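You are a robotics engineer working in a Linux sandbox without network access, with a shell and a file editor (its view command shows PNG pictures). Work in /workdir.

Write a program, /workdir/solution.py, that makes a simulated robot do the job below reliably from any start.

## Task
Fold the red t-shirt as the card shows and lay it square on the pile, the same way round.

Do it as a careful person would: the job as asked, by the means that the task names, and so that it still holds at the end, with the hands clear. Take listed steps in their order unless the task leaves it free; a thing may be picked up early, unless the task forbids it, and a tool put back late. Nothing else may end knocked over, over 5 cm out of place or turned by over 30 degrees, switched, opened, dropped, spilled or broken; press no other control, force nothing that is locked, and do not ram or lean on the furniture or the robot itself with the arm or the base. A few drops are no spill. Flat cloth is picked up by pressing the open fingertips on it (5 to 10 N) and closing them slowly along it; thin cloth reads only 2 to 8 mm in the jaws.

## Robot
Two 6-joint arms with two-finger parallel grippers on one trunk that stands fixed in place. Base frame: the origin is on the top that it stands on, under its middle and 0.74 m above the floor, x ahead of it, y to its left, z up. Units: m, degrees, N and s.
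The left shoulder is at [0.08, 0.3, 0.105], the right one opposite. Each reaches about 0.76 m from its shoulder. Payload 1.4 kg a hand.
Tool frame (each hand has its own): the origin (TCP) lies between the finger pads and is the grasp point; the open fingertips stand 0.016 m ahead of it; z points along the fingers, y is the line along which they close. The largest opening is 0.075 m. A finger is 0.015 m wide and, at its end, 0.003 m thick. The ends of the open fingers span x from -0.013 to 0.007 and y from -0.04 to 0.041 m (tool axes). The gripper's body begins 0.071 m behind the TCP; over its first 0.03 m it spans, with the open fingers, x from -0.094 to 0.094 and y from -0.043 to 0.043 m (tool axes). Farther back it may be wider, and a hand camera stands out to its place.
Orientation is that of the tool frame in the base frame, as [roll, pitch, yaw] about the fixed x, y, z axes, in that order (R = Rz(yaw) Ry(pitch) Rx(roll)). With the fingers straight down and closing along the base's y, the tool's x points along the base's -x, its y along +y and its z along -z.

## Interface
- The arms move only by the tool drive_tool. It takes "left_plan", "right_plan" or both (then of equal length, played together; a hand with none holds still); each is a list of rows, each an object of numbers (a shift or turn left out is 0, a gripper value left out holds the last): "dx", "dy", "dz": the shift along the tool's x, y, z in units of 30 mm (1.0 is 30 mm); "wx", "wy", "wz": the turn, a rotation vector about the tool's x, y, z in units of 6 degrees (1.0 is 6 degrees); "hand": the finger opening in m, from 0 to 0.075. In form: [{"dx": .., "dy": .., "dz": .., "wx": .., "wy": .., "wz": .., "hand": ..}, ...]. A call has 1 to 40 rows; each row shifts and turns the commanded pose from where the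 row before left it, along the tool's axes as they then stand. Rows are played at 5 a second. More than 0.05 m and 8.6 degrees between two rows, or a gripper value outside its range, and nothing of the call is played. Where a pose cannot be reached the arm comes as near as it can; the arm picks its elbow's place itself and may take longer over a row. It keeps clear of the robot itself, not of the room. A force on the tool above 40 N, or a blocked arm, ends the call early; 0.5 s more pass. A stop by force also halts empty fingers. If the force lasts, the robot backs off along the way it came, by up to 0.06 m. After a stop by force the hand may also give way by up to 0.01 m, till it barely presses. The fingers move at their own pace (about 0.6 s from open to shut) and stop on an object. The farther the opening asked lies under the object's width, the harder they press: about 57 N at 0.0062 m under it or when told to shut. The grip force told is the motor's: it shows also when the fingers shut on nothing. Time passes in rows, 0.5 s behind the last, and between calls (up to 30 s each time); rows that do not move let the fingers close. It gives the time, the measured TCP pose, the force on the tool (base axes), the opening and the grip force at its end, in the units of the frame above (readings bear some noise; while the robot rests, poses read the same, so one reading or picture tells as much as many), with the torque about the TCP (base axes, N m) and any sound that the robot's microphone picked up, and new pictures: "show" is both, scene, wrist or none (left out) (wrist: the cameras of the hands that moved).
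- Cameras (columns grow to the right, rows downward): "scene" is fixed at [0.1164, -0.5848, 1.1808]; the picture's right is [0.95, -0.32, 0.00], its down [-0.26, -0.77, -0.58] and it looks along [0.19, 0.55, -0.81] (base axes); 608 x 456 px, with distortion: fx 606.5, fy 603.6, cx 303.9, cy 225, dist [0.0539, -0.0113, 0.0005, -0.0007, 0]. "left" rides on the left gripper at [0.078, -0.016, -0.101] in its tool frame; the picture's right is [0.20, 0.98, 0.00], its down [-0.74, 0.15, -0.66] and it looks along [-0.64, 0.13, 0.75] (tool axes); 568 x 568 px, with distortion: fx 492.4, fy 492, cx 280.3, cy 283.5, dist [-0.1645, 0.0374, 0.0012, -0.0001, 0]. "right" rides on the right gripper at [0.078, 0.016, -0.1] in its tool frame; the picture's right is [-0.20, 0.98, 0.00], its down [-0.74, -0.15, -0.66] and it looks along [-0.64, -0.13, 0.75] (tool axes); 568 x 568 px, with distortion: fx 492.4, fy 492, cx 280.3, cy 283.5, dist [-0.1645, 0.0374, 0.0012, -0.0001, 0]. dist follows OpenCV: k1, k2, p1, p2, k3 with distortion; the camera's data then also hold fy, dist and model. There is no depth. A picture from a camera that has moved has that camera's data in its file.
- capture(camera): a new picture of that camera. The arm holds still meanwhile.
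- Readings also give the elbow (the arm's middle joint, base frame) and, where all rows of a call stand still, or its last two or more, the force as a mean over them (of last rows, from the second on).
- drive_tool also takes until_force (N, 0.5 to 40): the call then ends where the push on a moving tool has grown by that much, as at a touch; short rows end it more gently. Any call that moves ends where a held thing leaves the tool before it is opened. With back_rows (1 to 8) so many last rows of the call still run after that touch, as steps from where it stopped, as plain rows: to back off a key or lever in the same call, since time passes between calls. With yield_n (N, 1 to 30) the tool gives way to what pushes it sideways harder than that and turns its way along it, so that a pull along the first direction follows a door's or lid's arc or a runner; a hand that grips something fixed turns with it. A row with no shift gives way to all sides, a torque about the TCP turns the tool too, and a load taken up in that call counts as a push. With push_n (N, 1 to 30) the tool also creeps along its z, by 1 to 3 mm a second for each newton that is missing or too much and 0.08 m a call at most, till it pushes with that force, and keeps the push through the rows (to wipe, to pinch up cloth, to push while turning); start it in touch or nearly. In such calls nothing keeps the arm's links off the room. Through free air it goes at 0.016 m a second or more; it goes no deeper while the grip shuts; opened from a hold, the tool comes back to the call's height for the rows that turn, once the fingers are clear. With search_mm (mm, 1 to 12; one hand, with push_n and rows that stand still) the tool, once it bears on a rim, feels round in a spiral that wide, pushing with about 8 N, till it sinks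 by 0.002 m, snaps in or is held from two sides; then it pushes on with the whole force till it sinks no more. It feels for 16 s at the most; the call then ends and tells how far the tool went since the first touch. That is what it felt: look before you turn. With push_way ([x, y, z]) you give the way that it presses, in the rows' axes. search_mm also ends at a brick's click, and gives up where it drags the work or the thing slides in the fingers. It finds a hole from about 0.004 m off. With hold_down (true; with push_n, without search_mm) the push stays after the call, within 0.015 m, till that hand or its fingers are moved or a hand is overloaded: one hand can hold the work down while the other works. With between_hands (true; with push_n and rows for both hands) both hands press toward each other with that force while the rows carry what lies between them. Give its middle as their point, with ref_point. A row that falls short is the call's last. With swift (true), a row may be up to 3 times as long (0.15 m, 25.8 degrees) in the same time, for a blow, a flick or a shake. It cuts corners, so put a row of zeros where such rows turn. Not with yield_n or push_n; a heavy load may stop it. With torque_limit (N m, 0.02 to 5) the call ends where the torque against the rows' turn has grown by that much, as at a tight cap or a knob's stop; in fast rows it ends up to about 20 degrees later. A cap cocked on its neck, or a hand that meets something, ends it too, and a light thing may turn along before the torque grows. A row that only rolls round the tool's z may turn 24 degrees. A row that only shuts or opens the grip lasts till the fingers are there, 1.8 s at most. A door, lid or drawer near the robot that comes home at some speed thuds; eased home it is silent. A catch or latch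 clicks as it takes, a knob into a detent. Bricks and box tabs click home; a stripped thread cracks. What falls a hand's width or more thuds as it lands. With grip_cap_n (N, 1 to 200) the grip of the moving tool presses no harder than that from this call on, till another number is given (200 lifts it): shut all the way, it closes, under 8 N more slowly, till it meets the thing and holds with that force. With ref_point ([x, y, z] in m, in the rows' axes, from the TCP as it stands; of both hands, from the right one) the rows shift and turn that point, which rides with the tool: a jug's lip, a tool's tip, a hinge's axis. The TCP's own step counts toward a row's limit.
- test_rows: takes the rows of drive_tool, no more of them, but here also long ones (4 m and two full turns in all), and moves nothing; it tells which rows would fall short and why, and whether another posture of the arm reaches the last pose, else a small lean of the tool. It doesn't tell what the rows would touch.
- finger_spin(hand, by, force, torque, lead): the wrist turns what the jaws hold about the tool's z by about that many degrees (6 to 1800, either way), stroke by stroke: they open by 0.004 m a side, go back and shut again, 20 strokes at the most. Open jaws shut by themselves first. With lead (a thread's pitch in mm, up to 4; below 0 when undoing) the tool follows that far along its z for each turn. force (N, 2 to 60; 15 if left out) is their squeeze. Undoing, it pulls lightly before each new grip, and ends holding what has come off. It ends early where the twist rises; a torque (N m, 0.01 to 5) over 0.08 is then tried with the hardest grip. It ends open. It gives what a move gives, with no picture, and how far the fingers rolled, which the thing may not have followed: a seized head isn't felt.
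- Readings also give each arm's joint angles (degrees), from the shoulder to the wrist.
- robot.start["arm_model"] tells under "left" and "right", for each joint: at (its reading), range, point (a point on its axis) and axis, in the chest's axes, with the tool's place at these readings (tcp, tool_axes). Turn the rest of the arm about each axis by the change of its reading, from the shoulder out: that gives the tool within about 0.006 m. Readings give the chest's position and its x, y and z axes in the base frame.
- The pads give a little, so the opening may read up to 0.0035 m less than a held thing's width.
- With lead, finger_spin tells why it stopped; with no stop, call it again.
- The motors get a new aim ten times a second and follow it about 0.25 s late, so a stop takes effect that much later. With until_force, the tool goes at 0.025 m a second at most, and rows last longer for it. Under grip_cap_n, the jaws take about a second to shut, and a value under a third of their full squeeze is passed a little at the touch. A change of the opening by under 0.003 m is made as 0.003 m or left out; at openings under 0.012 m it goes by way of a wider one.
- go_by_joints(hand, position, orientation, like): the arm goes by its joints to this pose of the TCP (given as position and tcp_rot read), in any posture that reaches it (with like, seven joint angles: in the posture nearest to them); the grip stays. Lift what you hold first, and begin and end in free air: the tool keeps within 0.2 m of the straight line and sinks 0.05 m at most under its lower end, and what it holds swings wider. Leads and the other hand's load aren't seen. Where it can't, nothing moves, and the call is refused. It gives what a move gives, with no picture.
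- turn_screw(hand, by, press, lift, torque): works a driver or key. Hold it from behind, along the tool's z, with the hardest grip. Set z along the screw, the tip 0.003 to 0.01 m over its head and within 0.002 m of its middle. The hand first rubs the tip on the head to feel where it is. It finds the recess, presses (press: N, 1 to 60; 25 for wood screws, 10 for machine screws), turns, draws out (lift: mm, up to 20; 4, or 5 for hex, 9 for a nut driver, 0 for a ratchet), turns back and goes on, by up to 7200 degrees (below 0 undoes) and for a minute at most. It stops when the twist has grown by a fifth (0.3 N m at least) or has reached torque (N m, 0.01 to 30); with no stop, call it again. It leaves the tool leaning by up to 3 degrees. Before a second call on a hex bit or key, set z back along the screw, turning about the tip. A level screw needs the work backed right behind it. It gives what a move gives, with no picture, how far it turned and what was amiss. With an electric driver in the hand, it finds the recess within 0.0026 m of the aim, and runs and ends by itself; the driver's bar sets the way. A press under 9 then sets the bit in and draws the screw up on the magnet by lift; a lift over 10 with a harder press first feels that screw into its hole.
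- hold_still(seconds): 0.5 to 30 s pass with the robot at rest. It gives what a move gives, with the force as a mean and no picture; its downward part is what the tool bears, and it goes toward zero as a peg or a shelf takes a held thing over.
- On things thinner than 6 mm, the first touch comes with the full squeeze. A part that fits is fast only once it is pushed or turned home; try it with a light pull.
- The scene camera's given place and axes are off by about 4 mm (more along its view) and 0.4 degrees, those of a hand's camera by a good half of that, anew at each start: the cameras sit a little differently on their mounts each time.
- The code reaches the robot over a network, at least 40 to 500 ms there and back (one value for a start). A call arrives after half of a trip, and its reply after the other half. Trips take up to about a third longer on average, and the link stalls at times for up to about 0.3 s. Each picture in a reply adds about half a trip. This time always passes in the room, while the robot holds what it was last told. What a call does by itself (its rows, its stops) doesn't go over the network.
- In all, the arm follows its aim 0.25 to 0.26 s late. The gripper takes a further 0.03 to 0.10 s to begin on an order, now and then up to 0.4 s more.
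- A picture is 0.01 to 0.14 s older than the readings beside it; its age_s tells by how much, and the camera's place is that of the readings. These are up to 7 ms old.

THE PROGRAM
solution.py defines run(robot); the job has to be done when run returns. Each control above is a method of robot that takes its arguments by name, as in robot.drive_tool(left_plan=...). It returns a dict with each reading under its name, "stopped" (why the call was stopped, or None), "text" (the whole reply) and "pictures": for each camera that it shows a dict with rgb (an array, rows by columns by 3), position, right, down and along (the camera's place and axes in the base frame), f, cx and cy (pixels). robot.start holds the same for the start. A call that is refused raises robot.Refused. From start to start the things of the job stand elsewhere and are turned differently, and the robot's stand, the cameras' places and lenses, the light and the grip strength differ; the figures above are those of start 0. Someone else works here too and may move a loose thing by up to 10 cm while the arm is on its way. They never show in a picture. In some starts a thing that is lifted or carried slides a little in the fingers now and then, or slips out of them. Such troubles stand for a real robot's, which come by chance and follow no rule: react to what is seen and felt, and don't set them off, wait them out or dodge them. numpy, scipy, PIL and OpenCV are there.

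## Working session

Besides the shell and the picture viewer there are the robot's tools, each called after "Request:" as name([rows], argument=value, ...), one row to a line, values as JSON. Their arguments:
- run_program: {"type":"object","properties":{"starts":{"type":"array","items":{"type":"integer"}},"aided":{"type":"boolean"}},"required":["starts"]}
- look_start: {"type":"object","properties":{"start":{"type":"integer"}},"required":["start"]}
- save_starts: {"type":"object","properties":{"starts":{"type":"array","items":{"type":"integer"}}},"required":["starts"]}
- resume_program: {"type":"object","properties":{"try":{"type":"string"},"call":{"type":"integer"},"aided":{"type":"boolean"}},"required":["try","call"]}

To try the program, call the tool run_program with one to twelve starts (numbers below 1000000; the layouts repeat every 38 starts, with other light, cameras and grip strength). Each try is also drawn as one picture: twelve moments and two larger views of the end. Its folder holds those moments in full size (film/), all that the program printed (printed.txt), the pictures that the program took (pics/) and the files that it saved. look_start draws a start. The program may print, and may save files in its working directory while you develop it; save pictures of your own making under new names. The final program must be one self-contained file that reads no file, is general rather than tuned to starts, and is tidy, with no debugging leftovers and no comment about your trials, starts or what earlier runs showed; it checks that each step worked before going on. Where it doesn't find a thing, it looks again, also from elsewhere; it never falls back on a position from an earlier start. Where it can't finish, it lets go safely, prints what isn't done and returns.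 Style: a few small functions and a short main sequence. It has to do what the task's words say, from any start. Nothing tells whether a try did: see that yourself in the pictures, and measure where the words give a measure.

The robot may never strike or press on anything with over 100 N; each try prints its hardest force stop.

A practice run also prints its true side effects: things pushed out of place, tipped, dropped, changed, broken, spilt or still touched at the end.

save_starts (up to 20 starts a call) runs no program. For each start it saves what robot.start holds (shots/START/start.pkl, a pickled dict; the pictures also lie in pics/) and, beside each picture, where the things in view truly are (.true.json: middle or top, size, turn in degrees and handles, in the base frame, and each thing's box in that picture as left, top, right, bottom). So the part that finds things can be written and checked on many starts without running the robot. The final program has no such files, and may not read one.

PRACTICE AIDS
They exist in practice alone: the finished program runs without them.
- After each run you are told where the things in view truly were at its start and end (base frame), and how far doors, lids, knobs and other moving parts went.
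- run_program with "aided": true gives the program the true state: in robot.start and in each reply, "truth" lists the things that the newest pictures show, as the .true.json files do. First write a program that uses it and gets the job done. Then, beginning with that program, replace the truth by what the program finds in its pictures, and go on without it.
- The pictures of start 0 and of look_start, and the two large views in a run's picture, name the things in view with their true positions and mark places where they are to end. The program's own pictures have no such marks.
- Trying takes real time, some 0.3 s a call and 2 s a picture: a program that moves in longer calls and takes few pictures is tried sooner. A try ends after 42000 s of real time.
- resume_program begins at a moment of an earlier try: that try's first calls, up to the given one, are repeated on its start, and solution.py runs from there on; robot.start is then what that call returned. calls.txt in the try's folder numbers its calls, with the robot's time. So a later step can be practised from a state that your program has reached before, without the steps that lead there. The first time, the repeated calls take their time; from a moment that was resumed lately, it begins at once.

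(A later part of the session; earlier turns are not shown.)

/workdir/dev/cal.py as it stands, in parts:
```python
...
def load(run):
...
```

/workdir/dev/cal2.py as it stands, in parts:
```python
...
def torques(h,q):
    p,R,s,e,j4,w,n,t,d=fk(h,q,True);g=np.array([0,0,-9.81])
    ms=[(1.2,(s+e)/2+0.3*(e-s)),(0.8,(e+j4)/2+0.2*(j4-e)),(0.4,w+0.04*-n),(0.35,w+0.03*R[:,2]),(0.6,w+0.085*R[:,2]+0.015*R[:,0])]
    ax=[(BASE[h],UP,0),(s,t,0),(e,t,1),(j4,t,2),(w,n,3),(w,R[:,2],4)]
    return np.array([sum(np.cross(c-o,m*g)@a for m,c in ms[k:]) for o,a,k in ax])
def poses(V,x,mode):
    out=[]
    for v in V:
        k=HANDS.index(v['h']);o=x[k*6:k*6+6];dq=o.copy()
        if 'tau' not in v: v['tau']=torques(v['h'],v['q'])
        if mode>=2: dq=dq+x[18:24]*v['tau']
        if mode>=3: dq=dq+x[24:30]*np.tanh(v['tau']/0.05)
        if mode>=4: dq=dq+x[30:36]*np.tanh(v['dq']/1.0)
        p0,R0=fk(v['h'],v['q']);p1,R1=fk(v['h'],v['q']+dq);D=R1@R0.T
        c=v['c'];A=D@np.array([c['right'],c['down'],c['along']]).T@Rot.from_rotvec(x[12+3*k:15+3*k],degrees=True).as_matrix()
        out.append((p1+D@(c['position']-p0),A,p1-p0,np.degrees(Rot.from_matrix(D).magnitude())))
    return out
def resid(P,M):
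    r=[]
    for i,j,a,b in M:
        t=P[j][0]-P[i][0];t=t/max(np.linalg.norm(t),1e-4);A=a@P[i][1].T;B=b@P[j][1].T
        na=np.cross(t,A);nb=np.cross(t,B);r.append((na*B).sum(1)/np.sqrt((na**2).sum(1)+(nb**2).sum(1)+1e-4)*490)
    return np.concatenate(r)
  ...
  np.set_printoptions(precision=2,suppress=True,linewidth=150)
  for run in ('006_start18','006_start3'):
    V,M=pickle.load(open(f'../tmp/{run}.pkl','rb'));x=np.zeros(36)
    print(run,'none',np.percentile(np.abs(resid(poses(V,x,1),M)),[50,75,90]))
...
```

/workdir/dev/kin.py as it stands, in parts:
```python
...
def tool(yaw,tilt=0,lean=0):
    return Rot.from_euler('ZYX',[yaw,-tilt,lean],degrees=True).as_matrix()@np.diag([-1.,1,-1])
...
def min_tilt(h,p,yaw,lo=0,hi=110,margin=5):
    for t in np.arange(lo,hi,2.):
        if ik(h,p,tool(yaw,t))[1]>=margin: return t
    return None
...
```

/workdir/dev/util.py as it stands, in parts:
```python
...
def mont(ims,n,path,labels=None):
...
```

View /workdir/tmp/t.png

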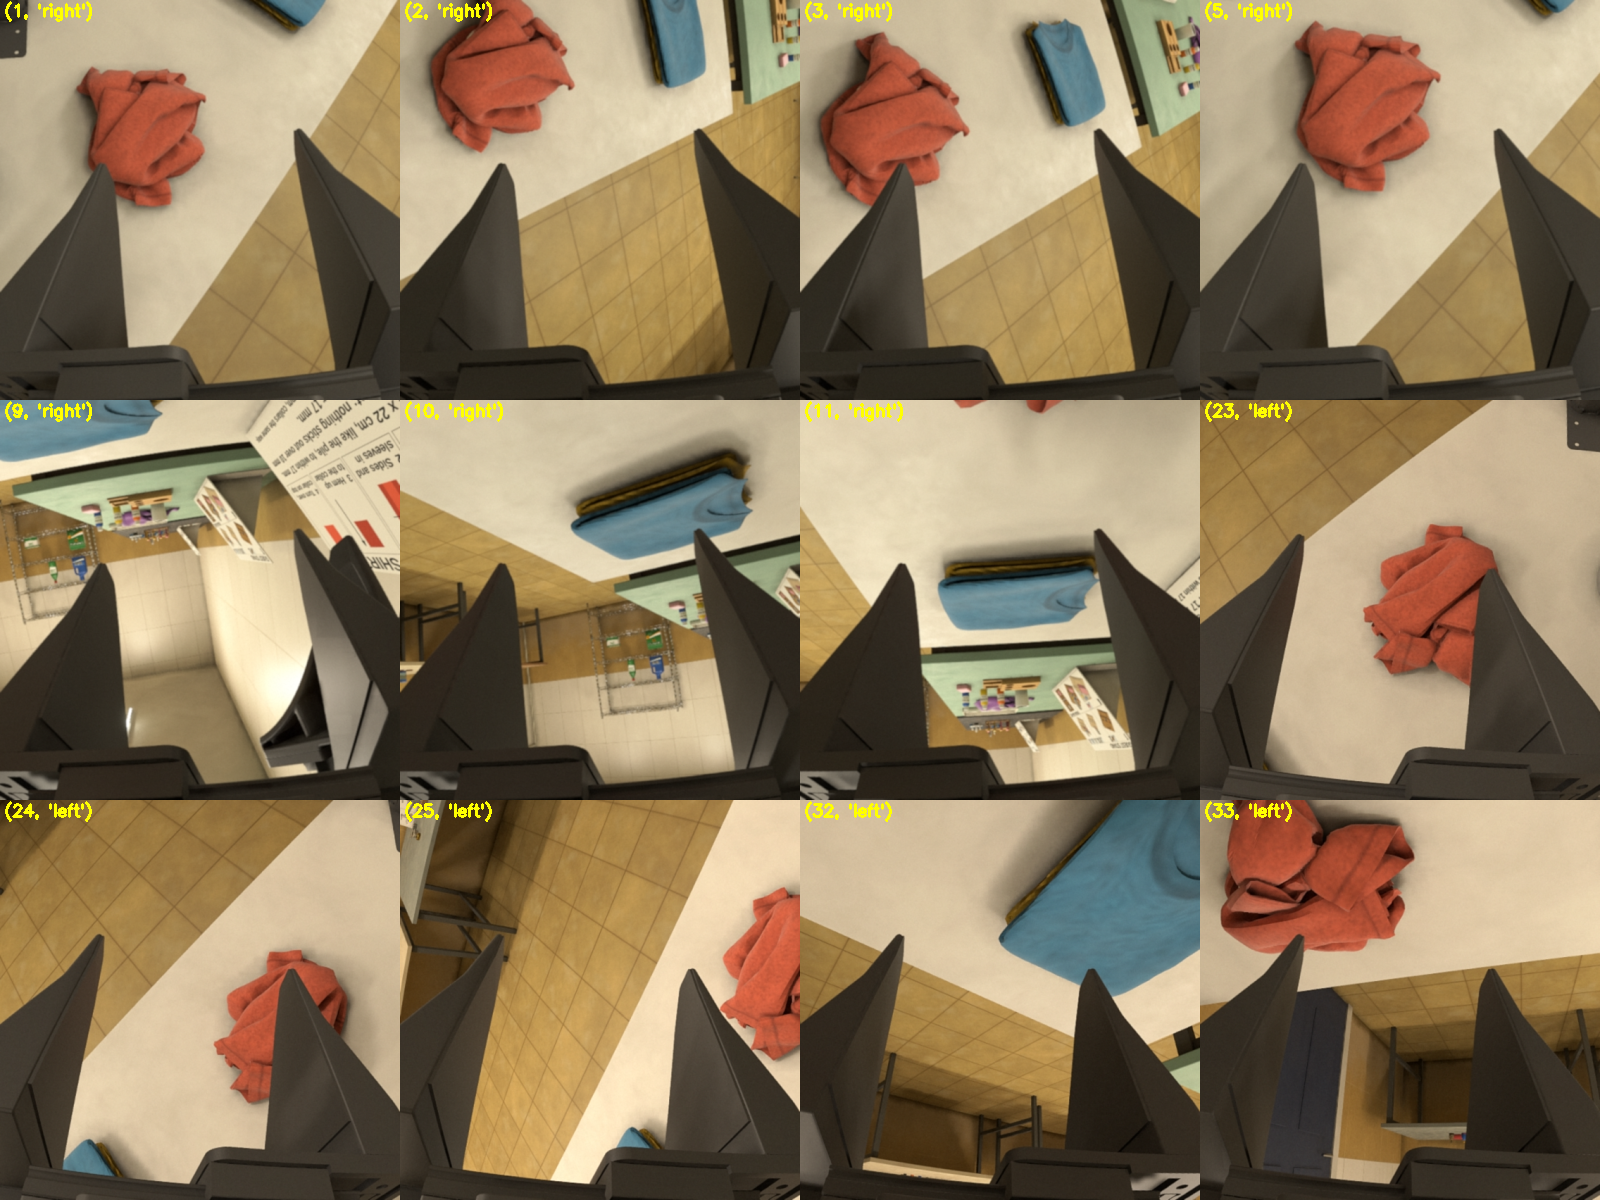

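```bash
cd /workdir/dev; cat > lv.py <<'E'
# lv.py run size cols idx:cam ...
from util import *
import sys
L=pickle.load(open(f'/workdir/runs/{sys.argv[1]}/log.pkl','rb'));sz=int(sys.argv[2]);ims=[];lab=[]
if len(sys.argv)<5: print([(i,l[0],''.join(k[0] for k in l[1]['pictures'])) for i,l in enumerate(L)]);sys.exit()
for a in sys.argv[4:]:
    i,c=int(a[:-1]),{'l':'left','r':'right','s':'scene'}[a[-1]]
    im=L[i][1]['pictures'][c]['rgb'];ims.append(cv2.resize(im,(sz,sz*im.shape[0]//im.shape[1]),interpolation=cv2.INTER_AREA));lab.append(a+' '+L[i][0])
mont(ims,int(sys.argv[3]),'/workdir/tmp/t.png',lab)
E
python3 lv.py 007_start34 400 4 0l 1l 2l 3l 0r 1r 2r 3r 8l 10r; ls ../runs/007_start34/pics | grep png | head -20 | tr '\n' ' '
```

```text
000_left.png 000_right.png 000_scene.png 001_left.png 001_right.png 001_scene.png 002_left.png 002_right.png 003_left.png 003_right.png 005_left.png 005_right.png 005_scene.png 006_left.png 006_right.png 006_scene.png 007_scene.png 008_scene.png 010_left.png 010_scene.png 
```

View /workdir/tmp/t.png

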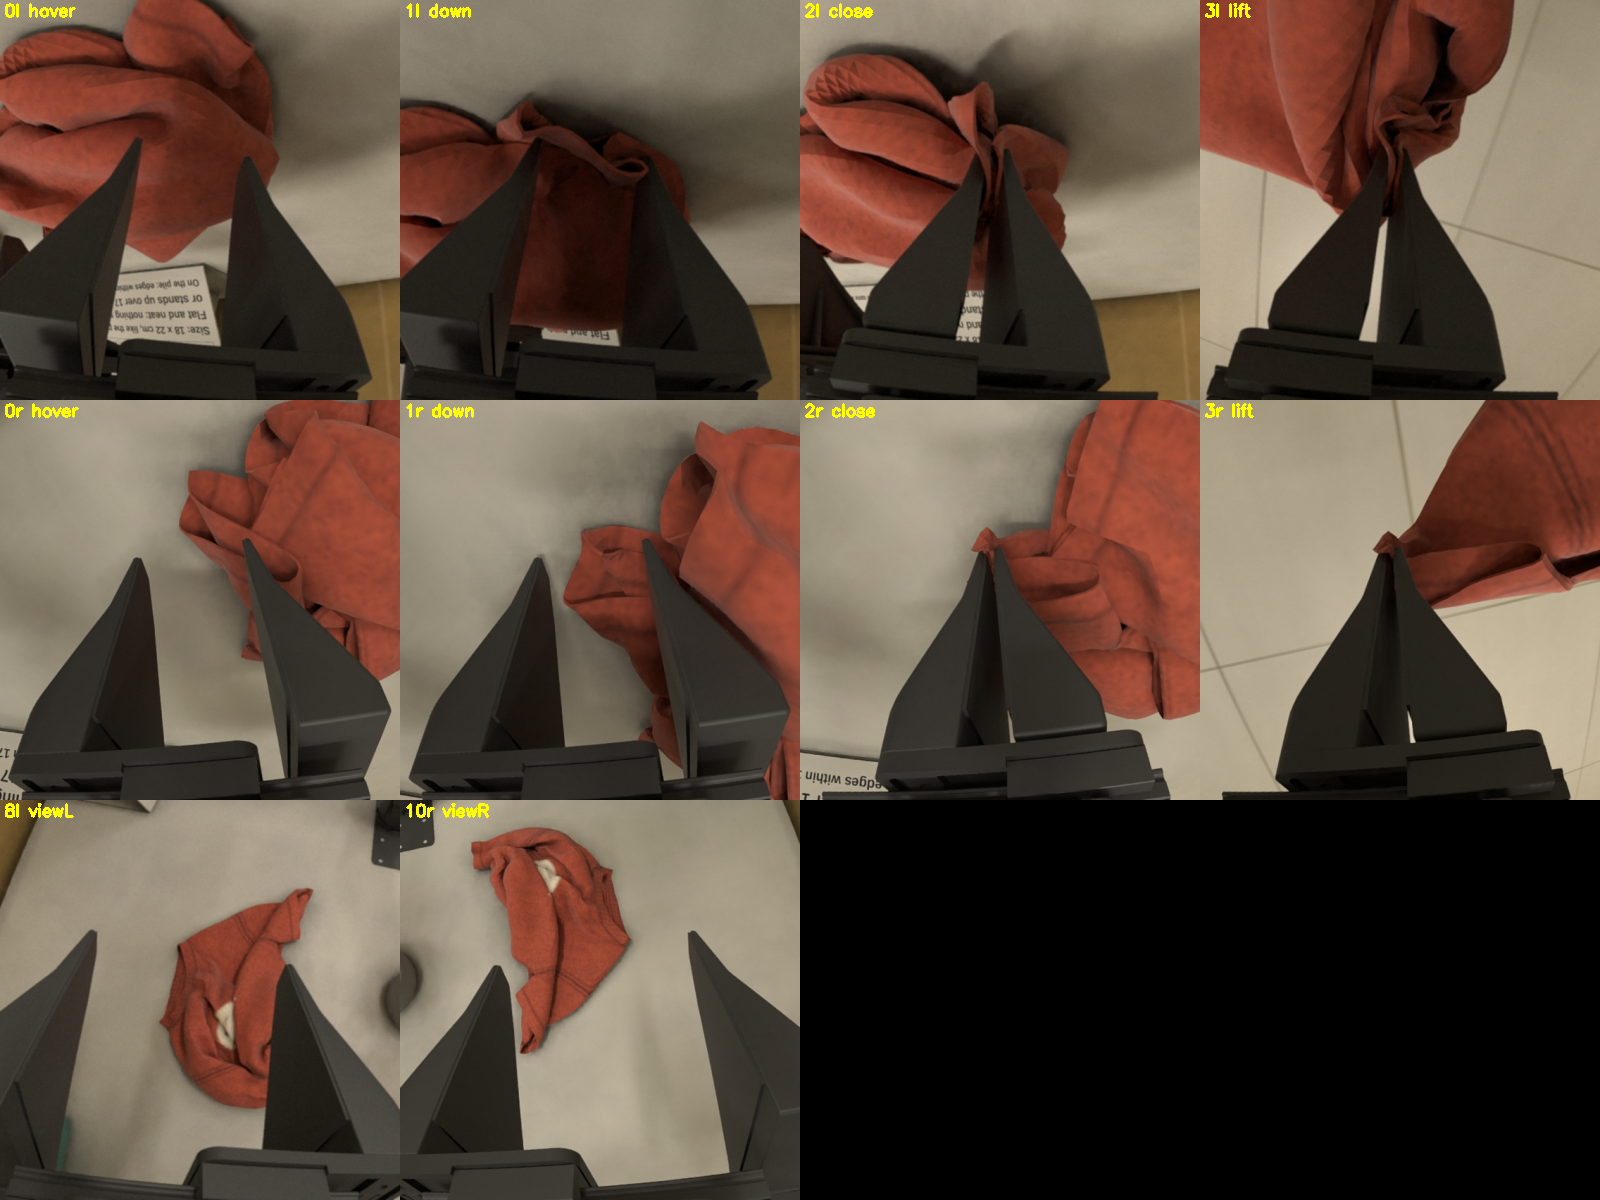

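```bash
cd /workdir/dev; cat > cal3.py <<'E'
from cal2 import *
np.set_printoptions(precision=2,suppress=True,linewidth=170)
TR={'006_start18':[0.328,0.099,0.002],'006_start3':[0.409,0.192,0.002]}
def camof(v,P): 
    c=dict(v['c']);c['position']=P[0];c['right'],c['down'],c['along']=P[1].T;return c
for run in TR:
    V,M=pickle.load(open(f'../tmp/{run}.pkl','rb'))
    for v in V: v['tau']=torques(v['h'],v['q'])
    def fit(idx,mode=1):
        Ms=[m for m in M if m[0] in idx and m[1] in idx]
        fixed=np.zeros(36);fixed[30:36]=[-0.165,-0.05,-0.02,-0.025,-0.04,-0.07];fixed[18:24]=[0,0.05,0.1,0.2,-0.3,0]
        pr=np.r_[[1.5,1.5,1.5,.7,1,.5]*2,[12]*6]
        f=lambda y:np.r_[y,fixed[18:]]
        y=least_squares(lambda y:np.r_[resid(poses(V,f(y),4),Ms),y*pr],np.zeros(18),loss='soft_l1',max_nfev=25).x
        return f(y),len(Ms)
    allv=list(range(len(V)))
    for name,idx in (('all',allv),('top',list(range(1,9))+list(range(23,31))),('mix',[1,2,4,6,10,12,14,16,23,24,26,28,32,33,35,37]),('mix2',[1,3,5,7,11,13,15,17,23,25,27,29,34,36,38,39])):
        x,n=fit(idx);P=poses(V,x,4);print(run,name,n,x[:12],np.percentile(np.abs(resid(P,M)),[50,90]))
        # triangulate matches on the heap from all pairs -> z spread ; crop around true corner
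        tips=[]
        for h in HANDS:
            for p in ([.3,.1,0],[.2,-.1,0],[.45,.2,0]):
                q=ik(h,np.array(p)+[0,0,.016],tool(az(h,p),min_tilt(h,np.array(p)+[0,0,.016],az(h,p))))[0];k=HANDS.index(h)
                tips.append((fk(h,q+x[k*6:k*6+6]+x[18:24]*torques(h,q))[0]-fk(h,q)[0])*1000)
        print('    tip shift',np.round(tips).astype(int).tolist())
        if name=='all':
            ims=[top(camof(V[i],P[i]),(TR[run][0]-.03,TR[run][0]+.03),(TR[run][1]-.03,TR[run][1]+.03),0.0004,0.003,0) for i in (1,3,5,7,23,26,28,30)]
            for im in ims: cv2.drawMarker(im,(75,75),(0,255,0),0,14)
            TR[run]=ims
mont(TR['006_start18']+TR['006_start3'],8,'../tmp/t.png')
E
python3 cal3.py
```

```text
006_start18 all 333 [ 0.6  -0.07  0.55 -1.93  0.3   2.31  0.17  0.45 -0.92 -3.3   1.65 -2.76] [0.45 1.32]
    tip shift [[5, 3, -6], [7, 0, -8], [4, 6, -8], [4, 14, -8], [6, 15, -3], [3, 11, -2]]
006_start18 top 83 [ 0.74 -0.4   0.64 -1.88  0.55  1.75  0.66  1.61 -1.16 -3.56  1.32 -5.19] [0.8  4.71]
    tip shift [[6, 4, -5], [9, 1, -6], [4, 7, -6], [3, 15, -17], [7, 15, -8], [1, 13, -13]]
006_start18 mix 40 [ 0.06 -0.39  2.02 -3.53  0.21  2.24 -0.81 -1.26  0.52 -2.61  1.13 -3.48] [0.86 5.96]
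    tip shift [[2, 2, -11], [3, -2, -13], [3, 2, -12], [9, 4, 0], [6, 4, -1], [10, -1, 5]]
006_start18 mix2 47 [ 0.72 -1.45  0.96 -1.14  0.4   1.41  0.18 -1.    0.85 -3.89  1.62 -2.8 ] [0.55 1.85]
    tip shift [[2, 6, 0], [7, 3, 0], [1, 7, 0], [3, 12, -4], [3, 10, -4], [2, 9, 3]]
006_start3 all 376 [ 1.02  0.53 -0.29  0.31  0.28  2.38  0.72  0.04  0.1  -2.45  0.57  4.35] [0.51 1.67]
    tip shift [[2, 9, -5], [8, 7, -8], [-1, 10, -7], [-6, 12, -9], [-3, 10, -5], [-8, 11, -7]]
006_start3 top 86 [ 0.89  1.3   0.36 -0.58 -0.19  2.08  0.76  0.59  0.63 -2.98  0.12  5.24] [0.92 3.09]
    tip shift [[0, 8, -12], [6, 7, -16], [-3, 8, -15], [-6, 11, -15], [-4, 8, -9], [-8, 10, -15]]
006_start3 mix 49 [ 0.35  1.43  0.64 -0.63 -0.34  2.28 -0.06 -0.98  4.11 -4.31  0.78  4.62] [0.86 3.03]
    tip shift [[-4, 6, -13], [1, 7, -18], [-5, 5, -17], [-4, 3, -17], [-10, -4, -15], [-6, 1, -18]]
006_start3 mix2 56 [ 4.59 -1.2   2.5  -0.24  0.03  2.61  2.96  3.77 -1.82 -3.78 -1.03 -6.66] [1.18 6.77]
    tip shift [[4, 30, -6], [29, 24, -6], [-6, 36, -6], [-8, 20, -32], [6, 18, -15], [-14, 23, -31]]
```

View /workdir/tmp/t.png

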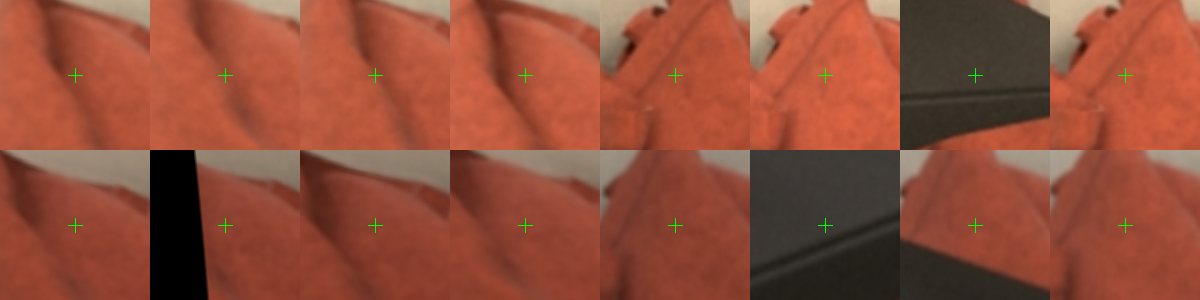

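```bash
cd /workdir; ls; ls dev runs; cat solution.py; cat dev/kin.py dev/kin2.py dev/mot2.py
```

```text
dev
pics
runs
shots
solution.py
start0
tmp
dev:
__pycache__
cal.py
cal2.py
cal3.py
col.py
kin.py
kin2.py
lv.py
mot.py
mot2.py
util.py

runs:
002_start1
004_start3
005_start18
005_start3
005_start35
005_start7
006_start18
006_start3
007_start34
import sys; sys.path.insert(0,'/workdir/dev')
from mot2 import *
import pickle
LOG=[]
VIEW={'left':[-12,-25,95,78,-45,-110],'right':[12,-25,95,78,45,110]}
PARK={'left':[10,-30,110,70,0,0],'right':[-10,-30,110,70,0,0]}
def run(robot):
    A=Arms(robot); T=red(robot.start)
    def go(*a,**k):
        r=A.go(*a,**k); LOG.append((k.get('tag'),dict(r))); pickle.dump(LOG,open('log.pkl','wb'))
        if k.get('show') and any(t['name']=='red t-shirt' for t in r['truth']): t=red(r); print('    ',t['own_corners'],t['neck'],t['lies_open'],t['top_z'])
        return r
    def pinch(P,yaw,op=0.04,tl=0):
        go({**{h:[*P[h][:2],0.10,yaw[h],tl*(h=='left'),0] for h in P},'lo':op,'ro':op},{h:[None,None,0.07] for h in P},tag='hover',show='both')
        go({**{h:[None,None,-0.014] for h in P},'v':0.12},tag='down',show='wrist')
        go({**{h:[None,None,-0.012] for h in P},'lo':0,'ro':0,'n':5,'ramp':True},{**{h:[None,None,-0.010] for h in P},'n':2},{**{h:[None,None,0.05] for h in P},'v':0.15},tag='close',show='wrist')
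    def both(x,z,w,y=0.02,t=0): return dict(left=[x,y+w/2,z,-10,t,0],right=[x,y-w/2,z,10,t,0])
    def look():
        go({'lo':0.06,'ro':0.06,'left':[None,None,A.v['left'][2]+0.003],'right':[None,None,A.v['right'][2]+0.003],'n':3},{'left':[None,None,0.1],'right':[None,None,0.1]},{'lq':PARK['left'],'rq':PARK['right'],'lo':0.075,'ro':0.075},tag='away')
        go({'lq':VIEW['left']},tag='viewL',show='both')
        go({'lq':[-5,-5,85,72,-45,-110]},tag='viewL',show='wrist')
        go({'lq':PARK['left']},{'rq':VIEW['right']},tag='viewR',show='wrist')
        go({'rq':[5,-5,85,72,45,110]},tag='viewR',show='wrist')
        return go({'rq':PARK['right']},tag='park',show='scene')
    c=np.array(T['centre']); S=[np.array(T['own_corners'][k]) for k in (3,2)]
    P={h:p+(c-p)/np.linalg.norm(c-p)*0.008 for h,p in zip(HANDS,S)}
    pinch(P,{'left':-55,'right':5},tl=22)
    go(both(0.3,0.2,0.26),both(0.38,0.5,0.33),tag='lift',show='both')
    go({**both(0.38,0.5,0.46)},until_force=6,tag='taut',show='both')
    w=np.linalg.norm(A.tip('left')-A.tip('right'))-0.005; print('w',w)
    go({**both(0.45,0.44,w),'n':1},{**both(0.36,0.51,w),'n':1},{**both(0.45,0.44,w),'n':1},{**both(0.36,0.51,w),'n':1},both(0.55,0.46,w),tag='shake',show='scene')
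    go({**both(0.5,0.34,w),'v':0.15},both(0.26,0.06,w),both(0.17,0.015,w),tag='lay',show='scene')
    T=red(look())
    H=sorted([np.array(x) for x in T['own_corners'][:2]],key=lambda p:-p[1]); c=np.array(T['centre'])
    P={h:p+(c-p)/np.linalg.norm(c-p)*0.015 for h,p in zip(HANDS,H)}
    pinch(P,{h:az(h,P[h]) for h in P})
    w=0.25
    go(both(0.42,0.3,w),both(0.42,0.5,w),tag='lift',show='both')
    go({**both(0.42,0.5,0.33)},until_force=6,tag='taut',show='both')
    w=np.linalg.norm(A.tip('left')-A.tip('right'))-0.005; print('w',w)
    go(both(0.55,0.47,w),{**both(0.5,0.34,w),'v':0.15},both(0.26,0.06,w),both(0.15,0.015,w),tag='lay',show='scene')
    look()
import numpy as np, time
from scipy.spatial.transform import Rotation as Rot
HANDS=('left','right')
BASE={'left':np.array([0.06,0.3,0.105]),'right':np.array([0.06,-0.3,0.105])}
LO=np.array([-145,-88,14,-88,-88,-118.]);HI=np.array([145,118,175,88,88,118.])
UP=np.array([0,0,1.])
def rot(r): return Rot.from_euler('xyz', r, degrees=True).as_matrix()
def tool(yaw,tilt=0,lean=0):
    return Rot.from_euler('ZYX',[yaw,-tilt,lean],degrees=True).as_matrix()@np.diag([-1.,1,-1])
def ik(h,p,R):
    w=np.asarray(p)-0.165*R[:,2]-0.044*R[:,0]-BASE[h]
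    a=np.arctan2(w[1],w[0]);r=np.array([np.cos(a),np.sin(a),0]);t=np.array([-r[1],r[0],0])
    z=R[:,2];b=np.arcsin(np.clip(z@t,-1,1));phi=np.arctan2(z@r,z[2])%(2*np.pi)
    if phi>1.6*np.pi: phi-=2*np.pi
    n=np.cos(phi)*r-np.sin(phi)*UP
    q6=np.arctan2(np.cross(n,R[:,0])@z,n@R[:,0])
    u=w@r-0.02-0.075*np.sin(phi);v=w[2]-0.075*np.cos(phi)
    c=(u*u+v*v-0.264**2-0.2522**2)/(2*0.264*0.2522)
    e=np.arccos(np.clip(c,-1,1))
    q2=np.arctan2(u,v)-np.arctan2(0.2522*np.sin(e),0.264+0.2522*np.cos(e))
    q3=e+np.radians(13.76)
    q=np.degrees([a,q2,q3,phi-q2-q3,b,q6])
    m=min((q-LO).min(),(HI-q).min(),(0.5162-np.hypot(u,v))*500)
    return q,m
def az(h,p): 
    return np.degrees(np.arctan2(p[1]-BASE[h][1],p[0]-BASE[h][0]))
def min_tilt(h,p,yaw,lo=0,hi=110,margin=5):
    for t in np.arange(lo,hi,2.):
        if ik(h,p,tool(yaw,t))[1]>=margin: return t
    return None
if __name__=='__main__':
    print(ik('left',[0.3562, 0.1762, 0.0322],rot([-177.8, 0.8, 180.0])))
    print(ik('left',[0.4007, 0.1833, 0.4626],rot([-176.6, 67.1, -177.2])))
    print(tool(0,70),rot([-180,70,180]))
    print('   ',*['%4.2f'%r for r in np.arange(.1,.76,.05)])
    for z in [0.016,0.05,0.1,0.15,0.2,0.3,0.4,0.5,0.6,0.7]:
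        print(z,*['%4s'%min_tilt('left',[0.06+r,0.3,z],0,lo=-40,hi=140) for r in np.arange(.1,.76,.05)])
from kin import *
def axr(a,t):
    c,s=np.cos(t),np.sin(t);x,y,z=a;K=np.array([[0,-z,y],[z,0,-x],[-y,x,0.]]);return np.eye(3)+s*K+(1-c)*K@K
def fk(h,q,full=False):
    a,q2,q3,q4,b,q6=np.radians(q)
    r=np.array([np.cos(a),np.sin(a),0]);t=np.array([-r[1],r[0],0])
    d=lambda f:np.sin(f)*r+np.cos(f)*UP
    s=BASE[h]+0.02*r;e=s+0.264*d(q2);j4=e+0.2522*d(q2+q3-np.radians(13.76));phi=q2+q3+q4;w=j4+0.075*d(phi)
    z=np.cos(b)*d(phi)+np.sin(b)*t;n=np.cos(phi)*r-np.sin(phi)*UP
    x=np.cos(q6)*n+np.sin(q6)*np.cross(z,n);R=np.stack([x,np.cross(z,x),z],1)
    p=w+0.165*z+0.044*x
    return (p,R,s,e,j4,w,n,t,d(phi)) if full else (p,R)
def qread(h,j):
    return np.array([-j[0],j[1],j[3],j[4],j[5]-90,-j[6]]) if h=='left' else np.array([j[0],j[1],j[3],j[4],90-j[5],j[6]])
CAMP={'left':np.array([0.078,-0.016,-0.101]),'right':np.array([0.078,0.016,-0.1])}
CAMR={'left':np.array([[.2,.98,0],[-.74,.15,-.66],[-.64,.13,.75]]),'right':np.array([[-.2,.98,0],[-.74,-.15,-.66],[-.64,-.13,.75]])}
def camera(h,p,R):
    A=CAMR[h]@R.T
    return dict(position=p+R@CAMP[h],right=A[0],down=A[1],along=A[2],f=492.4,fy=492.,cx=280.3,cy=283.5,dist=[-0.1645,0.0374,0.0012,-0.0001,0])
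from kin2 import *
import os
TIP=np.array([-0.003,0,0.016]); DEAD=np.array([0.4,0.9,0.6,0.6,0.55,0.45])
KNOWN={h+'_'+k for h in HANDS for k in ('position','tcp_rot','contact_force','mean force','ft_torque','opening','grasp_force','joint angles','elbow')}|{'time_s','chest position','chest axes'}
def red(r): return [t for t in r['truth'] if t['name']=='red t-shirt'][0]
def start_no(): return int(os.getcwd().split('start')[-1].split('_')[0])
def solve(h,v):
    best=None
    for t in np.arange(v[4],135,1.):
        R=tool(v[3],t,v[5]); q,m=ik(h,v[:3]-R@TIP,R)
        if m>=4: return q
        if best is None or m>best[0]: best=(m,q)
    print('  UNREACHABLE',h,np.round(v,3),best[0]); return best[1]
def vec(h,q):
    p,R=fk(h,q); e=Rot.from_matrix(R@np.diag([-1.,1,-1])).as_euler('ZYX',degrees=True)
    if abs(e[2])>90: e=np.array([e[0]+180,-180-e[1],e[2]+180]); e=(e+180)%360-180
    return np.r_[p+R@TIP,e[0],-e[1],e[2]]
class Arms:
    def __init__(s,robot):
        s.r=robot; s.last=robot.start; s.q={}; s.sent={}; s.way={}; s.v={}; s.open={}; s.off={h:np.zeros(6) for h in HANDS}
        for h in HANDS: s.sync(h); s.open[h]=s.last[h+'_opening']
    def meas(s,h): return qread(h,s.last[h+'_joint angles'])+s.off[h]
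    def tip(s,h): p,R=fk(h,s.meas(h)); return p+R@TIP
    def sync(s,h):
        s.q[h]=s.meas(h); s.sent[h]=fk(h,s.q[h]-s.off[h]); s.way[h]=np.zeros(6); s.v[h]=vec(h,s.q[h])
    def go(s,*steps,tag='',**kw):
        """steps: left/right = [x,y,z,yaw,tilt,lean] line move; lq/rq joint move; lo/ro opening; v speed; n rows"""
        rows={h:[] for h in HANDS}; used=set(); swift=False
        for st in steps:
            path={}; size=0
            for h in HANDS:
                if h in st:
                    a=s.v[h].copy(); b=a.copy()
                    for i,x in enumerate(st[h]):
                        if x is not None: b[i]=x
                    b=np.r_[b[:4],vec(h,solve(h,b))[4] if abs(b[4])<80 and b[5]==0 and vec(h,solve(h,b))[4]<88 else b[4],b[5]]
                    path[h]=lambda f,a=a,b=b,h=h:solve(h,a+(b-a)*f); s.v[h]=b
                elif h[0]+'q' in st:
                    a=s.q[h].copy(); b=np.array(st[h[0]+'q'],float); path[h]=lambda f,a=a,b=b:a+(b-a)*f; s.v[h]=vec(h,b)
                if h in path or h[0]+'o' in st: used.add(h)
            for h in path:
                F=[fk(h,path[h](f)) for f in np.linspace(0,1,7)]
                size=max([size]+[6*max(np.linalg.norm(a[0]-b[0])/(st.get('v',0.22)/5),np.degrees(Rot.from_matrix(a[1].T@b[1]).magnitude())/st.get('w',14)) for a,b in zip(F,F[1:])])
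            n=st.get('n') or max(1,int(np.ceil(size-1e-6)))
            for i in range(n):
                for h in HANDS:
                    if h in path:
                        q=path[h]((i+1)/n); s.way[h]=np.clip(s.way[h]+(q-s.q[h])/0.7,-1,1); s.q[h]=q
                    (p,R),(p2,S)=s.sent[h],fk(h,s.q[h]-s.off[h]+DEAD*s.way[h]); s.sent[h]=(p2,S)
                    d=R.T@(p2-p); w=np.degrees(Rot.from_matrix(R.T@S).as_rotvec())
                    swift|=bool(np.linalg.norm(d)>0.0495 or np.linalg.norm(w)>8.5)
                    row=dict(zip(('dx','dy','dz','wx','wy','wz'),map(float,np.r_[d/0.03,w/6])))
                    if h[0]+'o' in st: row['hand']=float(s.open[h]+(st[h[0]+'o']-s.open[h])*((i+1)/n if st.get('ramp') else 1))
                    rows[h].append(row)
            for h in HANDS: s.open[h]=st.get(h[0]+'o',s.open[h])
        N=len(rows['left']); show=kw.pop('show','none'); t=time.time()
        if swift: kw['swift']=True
        for k in range(0,N,40):
            s.last=s.r.drive_tool(**{h+'_plan':rows[h][k:k+40] for h in used},show=show if k+40>=N else 'none',**kw)
            notes=[l for l in s.last['text'].split('\n') if l.split(':')[0].strip() not in KNOWN and 'joints allow' not in l]
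            short=s.last['stopped'] or 'out of reach' in s.last['text']
            if short: break
        for h in sorted(used):
            print('%-7s t=%.1f real=%.0f rows=%d%s'%(tag,s.last['time_s'],time.time()-t,N,'S'*swift),h[0],np.round(s.v[h][:3],3),np.round(s.v[h][3:]),'err',np.round((s.tip(h)-s.v[h][:3])*1000),'F',s.last[h+'_contact_force'],'open',s.last[h+'_opening'],flush=True)
            if short: s.sync(h)
        if any(notes) or short: print('   NOTE',s.last['stopped'],notes,flush=True)
        return s.last
```

```bash
cd /workdir; cat dev/util.py dev/lv.py dev/col.py; cat shots/0/pics/000_scene.true.json 2>/dev/null | head -150; ls shots/0 shots/0/pics
```

```text
import numpy as np, cv2, pickle, json
from PIL import Image
def project(cam,P):
    P=np.asarray(P,float)-np.asarray(cam['position'])
    x=P@np.asarray(cam['right']);y=P@np.asarray(cam['down']);z=P@np.asarray(cam['along'])
    zz=np.maximum(z,1e-3);x=x/zz;y=y/zz
    k1,k2,p1,p2,k3=cam['dist'];r2=x*x+y*y
    g=1+k1*r2+k2*r2*r2+k3*r2**3
    u=cam['cx']+cam['f']*(x*g+2*p1*x*y+p2*(r2+2*x*x));v=cam['cy']+cam['fy']*(y*g+p1*(r2+2*y*y)+2*p2*x*y)
    bad=(z<1e-3)|(r2>1.2)
    return np.stack([np.where(bad,-1e4,u),np.where(bad,-1e4,v)],-1)
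def top(cam,xr=(-0.3,0.9),yr=(-0.8,0.9),res=0.003,z=0,grid=0.1):
    xs=np.arange(xr[1],xr[0],-res);ys=np.arange(yr[1],yr[0],-res)
    X,Y=np.meshgrid(xs,ys,indexing='ij')
    uv=project(cam,np.stack([X,Y,np.full_like(X,z)],-1)).astype(np.float32)
    im=cv2.remap(cam['rgb'],uv[...,0],uv[...,1],cv2.INTER_LINEAR)
    if grid:
      for x in np.arange(-1,1,grid):
        for y in np.arange(-1,1,grid):
            cv2.circle(im,(int(round((yr[1]-y)/res)),int(round((xr[1]-x)/res))),3 if abs(x)+abs(y)<1e-6 else 1,(0,255,255),-1)
    return im
def loadpic(p):
    c=json.load(open(p.replace('.png','.json')));c['rgb']=np.array(Image.open(p).convert('RGB'));return c
def mont(ims,n,path,labels=None):
    h=max(i.shape[0] for i in ims);w=max(i.shape[1] for i in ims)
    M=np.zeros((h*((len(ims)+n-1)//n),w*n,3),np.uint8)
    for k,i in enumerate(ims):
        if i.ndim==2:i=np.dstack([i]*3)
        i=np.ascontiguousarray(i).copy()
        if labels is not None: cv2.putText(i,str(labels[k]),(4,16),0,0.55,(255,255,0),2)
        M[h*(k//n):h*(k//n)+i.shape[0],w*(k%n):w*(k%n)+i.shape[1]]=i
    Image.fromarray(M).save(path)
# lv.py run size cols idx:cam ...
from util import *
import sys
L=pickle.load(open(f'/workdir/runs/{sys.argv[1]}/log.pkl','rb'));sz=int(sys.argv[2]);ims=[];lab=[]
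if len(sys.argv)<5: print([(i,l[0],''.join(k[0] for k in l[1]['pictures'])) for i,l in enumerate(L)]);sys.exit()
for a in sys.argv[4:]:
    i,c=int(a[:-1]),{'l':'left','r':'right','s':'scene'}[a[-1]]
    im=L[i][1]['pictures'][c]['rgb'];ims.append(cv2.resize(im,(sz,sz*im.shape[0]//im.shape[1]),interpolation=cv2.INTER_AREA));lab.append(a+' '+L[i][0])
mont(ims,int(sys.argv[3]),'/workdir/tmp/t.png',lab)
from kin2 import *
import pickle,re,collections
T=pickle.load(open('../runs/006_start18/tests.pkl','rb'))
D=[]
for mode,seq,txt in T:
    if seq is None: continue
    first={}
    for l in txt.split('\n'):
        m=re.match(r'(left|right) hand would fall short: row ([0-9, ]+)\(row (\d+): ([^;]*);',l)
        if m: first[m.group(1)]=(int(m.group(3)),m.group(4),[int(x) for x in m.group(2).split(',')])
    k=min([v[0] for v in first.values()],default=99);why=[v[1] for v in first.values() if v[0]==k]
    D.append((mode,seq,k,why[0] if why else 'ok',first))
if __name__=='__main__':
    print(collections.Counter((d[0],d[3],d[2]>3) for d in D))
    print([t[2] for t in T if 'other arm' in t[2]][:3])
def spheres(h,p,R):
    q,_=ik(h,p,R);_,_,s,e,j4,w,n,t,d=fk(h,q,True);sg=1 if h=='left' else -1
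    T=lambda x,y,z:p+R@np.array([x,y,z])
    S={'tip':[(T(0,y,0.0),0.015) for y in (-.035,.035)]+[(T(-.01,y,-0.04),0.025) for y in (-.035,.035)],
     'rack':[(T(x,y,-0.085),0.02) for x,y in ((.078,.025*sg),(.078,-.025*sg),(-.078,.025),(-.078,-.025),(0.02,.025),(0.02,-.025),(-0.03,.025),(-0.03,-.025))],
     'cam':[(T(0.082,-0.016*sg,-0.105),0.022)],
     'wrist':[(w+R[:,2]*a,0.035) for a in (0,0.04)],
     'motor':[(w-n*0.065,0.04),(w-n*0.05-d*0.05,0.035)],
     'fore':[(j4+(e-j4)*a,0.04) for a in (0,.2,.4,.6,.8)]+[(e,0.05)],
     'upper':[(s+(e-s)*a,0.04) for a in (0,.25,.5,.75)]+[(BASE[h]-UP*0.06,0.045)]}
    return [(k,c,r) for k,v in S.items() for c,r in v]
def clear(A,B):
    return min((np.linalg.norm(a[1]-b[1])-a[2]-b[2],a[0],b[0]) for a in A for b in B)
if __name__=='__main__':
    out=collections.defaultdict(list)
    for mode,seq,k,why,first in D:
        if k<=3: continue
        if mode=='two':
            c=[clear(*[spheres(h,*seq[h][i]) for h in HANDS]) for i in range(3,min(k+1,27))]
            if 'other arm' in why: out['hit',tuple(sorted(c[-1][1:]))].append(round(c[-1][0]*1000))
            if len(c)>1: m=min(c[:-1]);out['free',tuple(sorted(m[1:]))].append(round(m[0]*1000))
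        else:
            h=list(seq)[0];S=spheres(h,*seq[h][min(k,26)])
            pole=min((np.hypot(*c[:2])-r-(0.05 if c[2]-r<0.06 else 0.02),n) for n,c,r in S)
            own=clear([s for s in S if s[0] in('tip','rack','cam','wrist')],[s for s in S if s[0]=='upper'])
            out[why[:30],'pole' if pole[0]<own[0] else 'own',min(pole,own)[1]].append(round(min(pole[0],own[0])*1000))
    for k in sorted(out): print(k,sorted(out[k]))
{"time_s": 0.0, "things": [{"name": "red t-shirt", "centre": [0.271, 0.147, 0.028], "corners": [[0.221, 0.06, 0.038], [0.316, 0.036, 0.013], [0.335, 0.238, 0.011], [0.189, 0.244, 0.008]], "top_z": 0.073, "own_corners": [[0.318, 0.102, 0.002], [0.333, 0.192, 0.002], [0.318, 0.231, 0.001], [0.272, 0.053, 0.001]], "lies_open": 0.2, "neck": [0.191, 0.211, 0.002], "box": [215, 224, 306, 307]}, {"name": "folded blue t-shirt", "centre": [0.485, 0.324, 0.031], "size": [0.189, 0.229, 0.021], "yaw": 52.0, "tilt": 0, "foot_top_z": [0.021, 0.042], "box": [276, 156, 374, 217]}, {"name": "folded yellow t-shirt", "centre": [0.477, 0.335, 0.01], "size": [0.189, 0.229, 0.021], "yaw": 49.0, "tilt": 0, "foot_top_z": [-0.002, 0.022], "box": [274, 186, 354, 221]}, {"name": "folding card", "centre": [0.271, 0.591, 0.133], "size": [0.42, 0.193, 0.265], "yaw": 34.0, "tilt": 0, "foot_top_z": [0.0, 0.265], "box": [119, 5, 288, 201]}]}shots/0:
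pics
start.pkl

shots/0/pics:
000_left.json
000_left.png
000_left.true.json
000_right.json
000_right.png
000_right.true.json
000_scene.json
000_scene.png
000_scene.true.json
```

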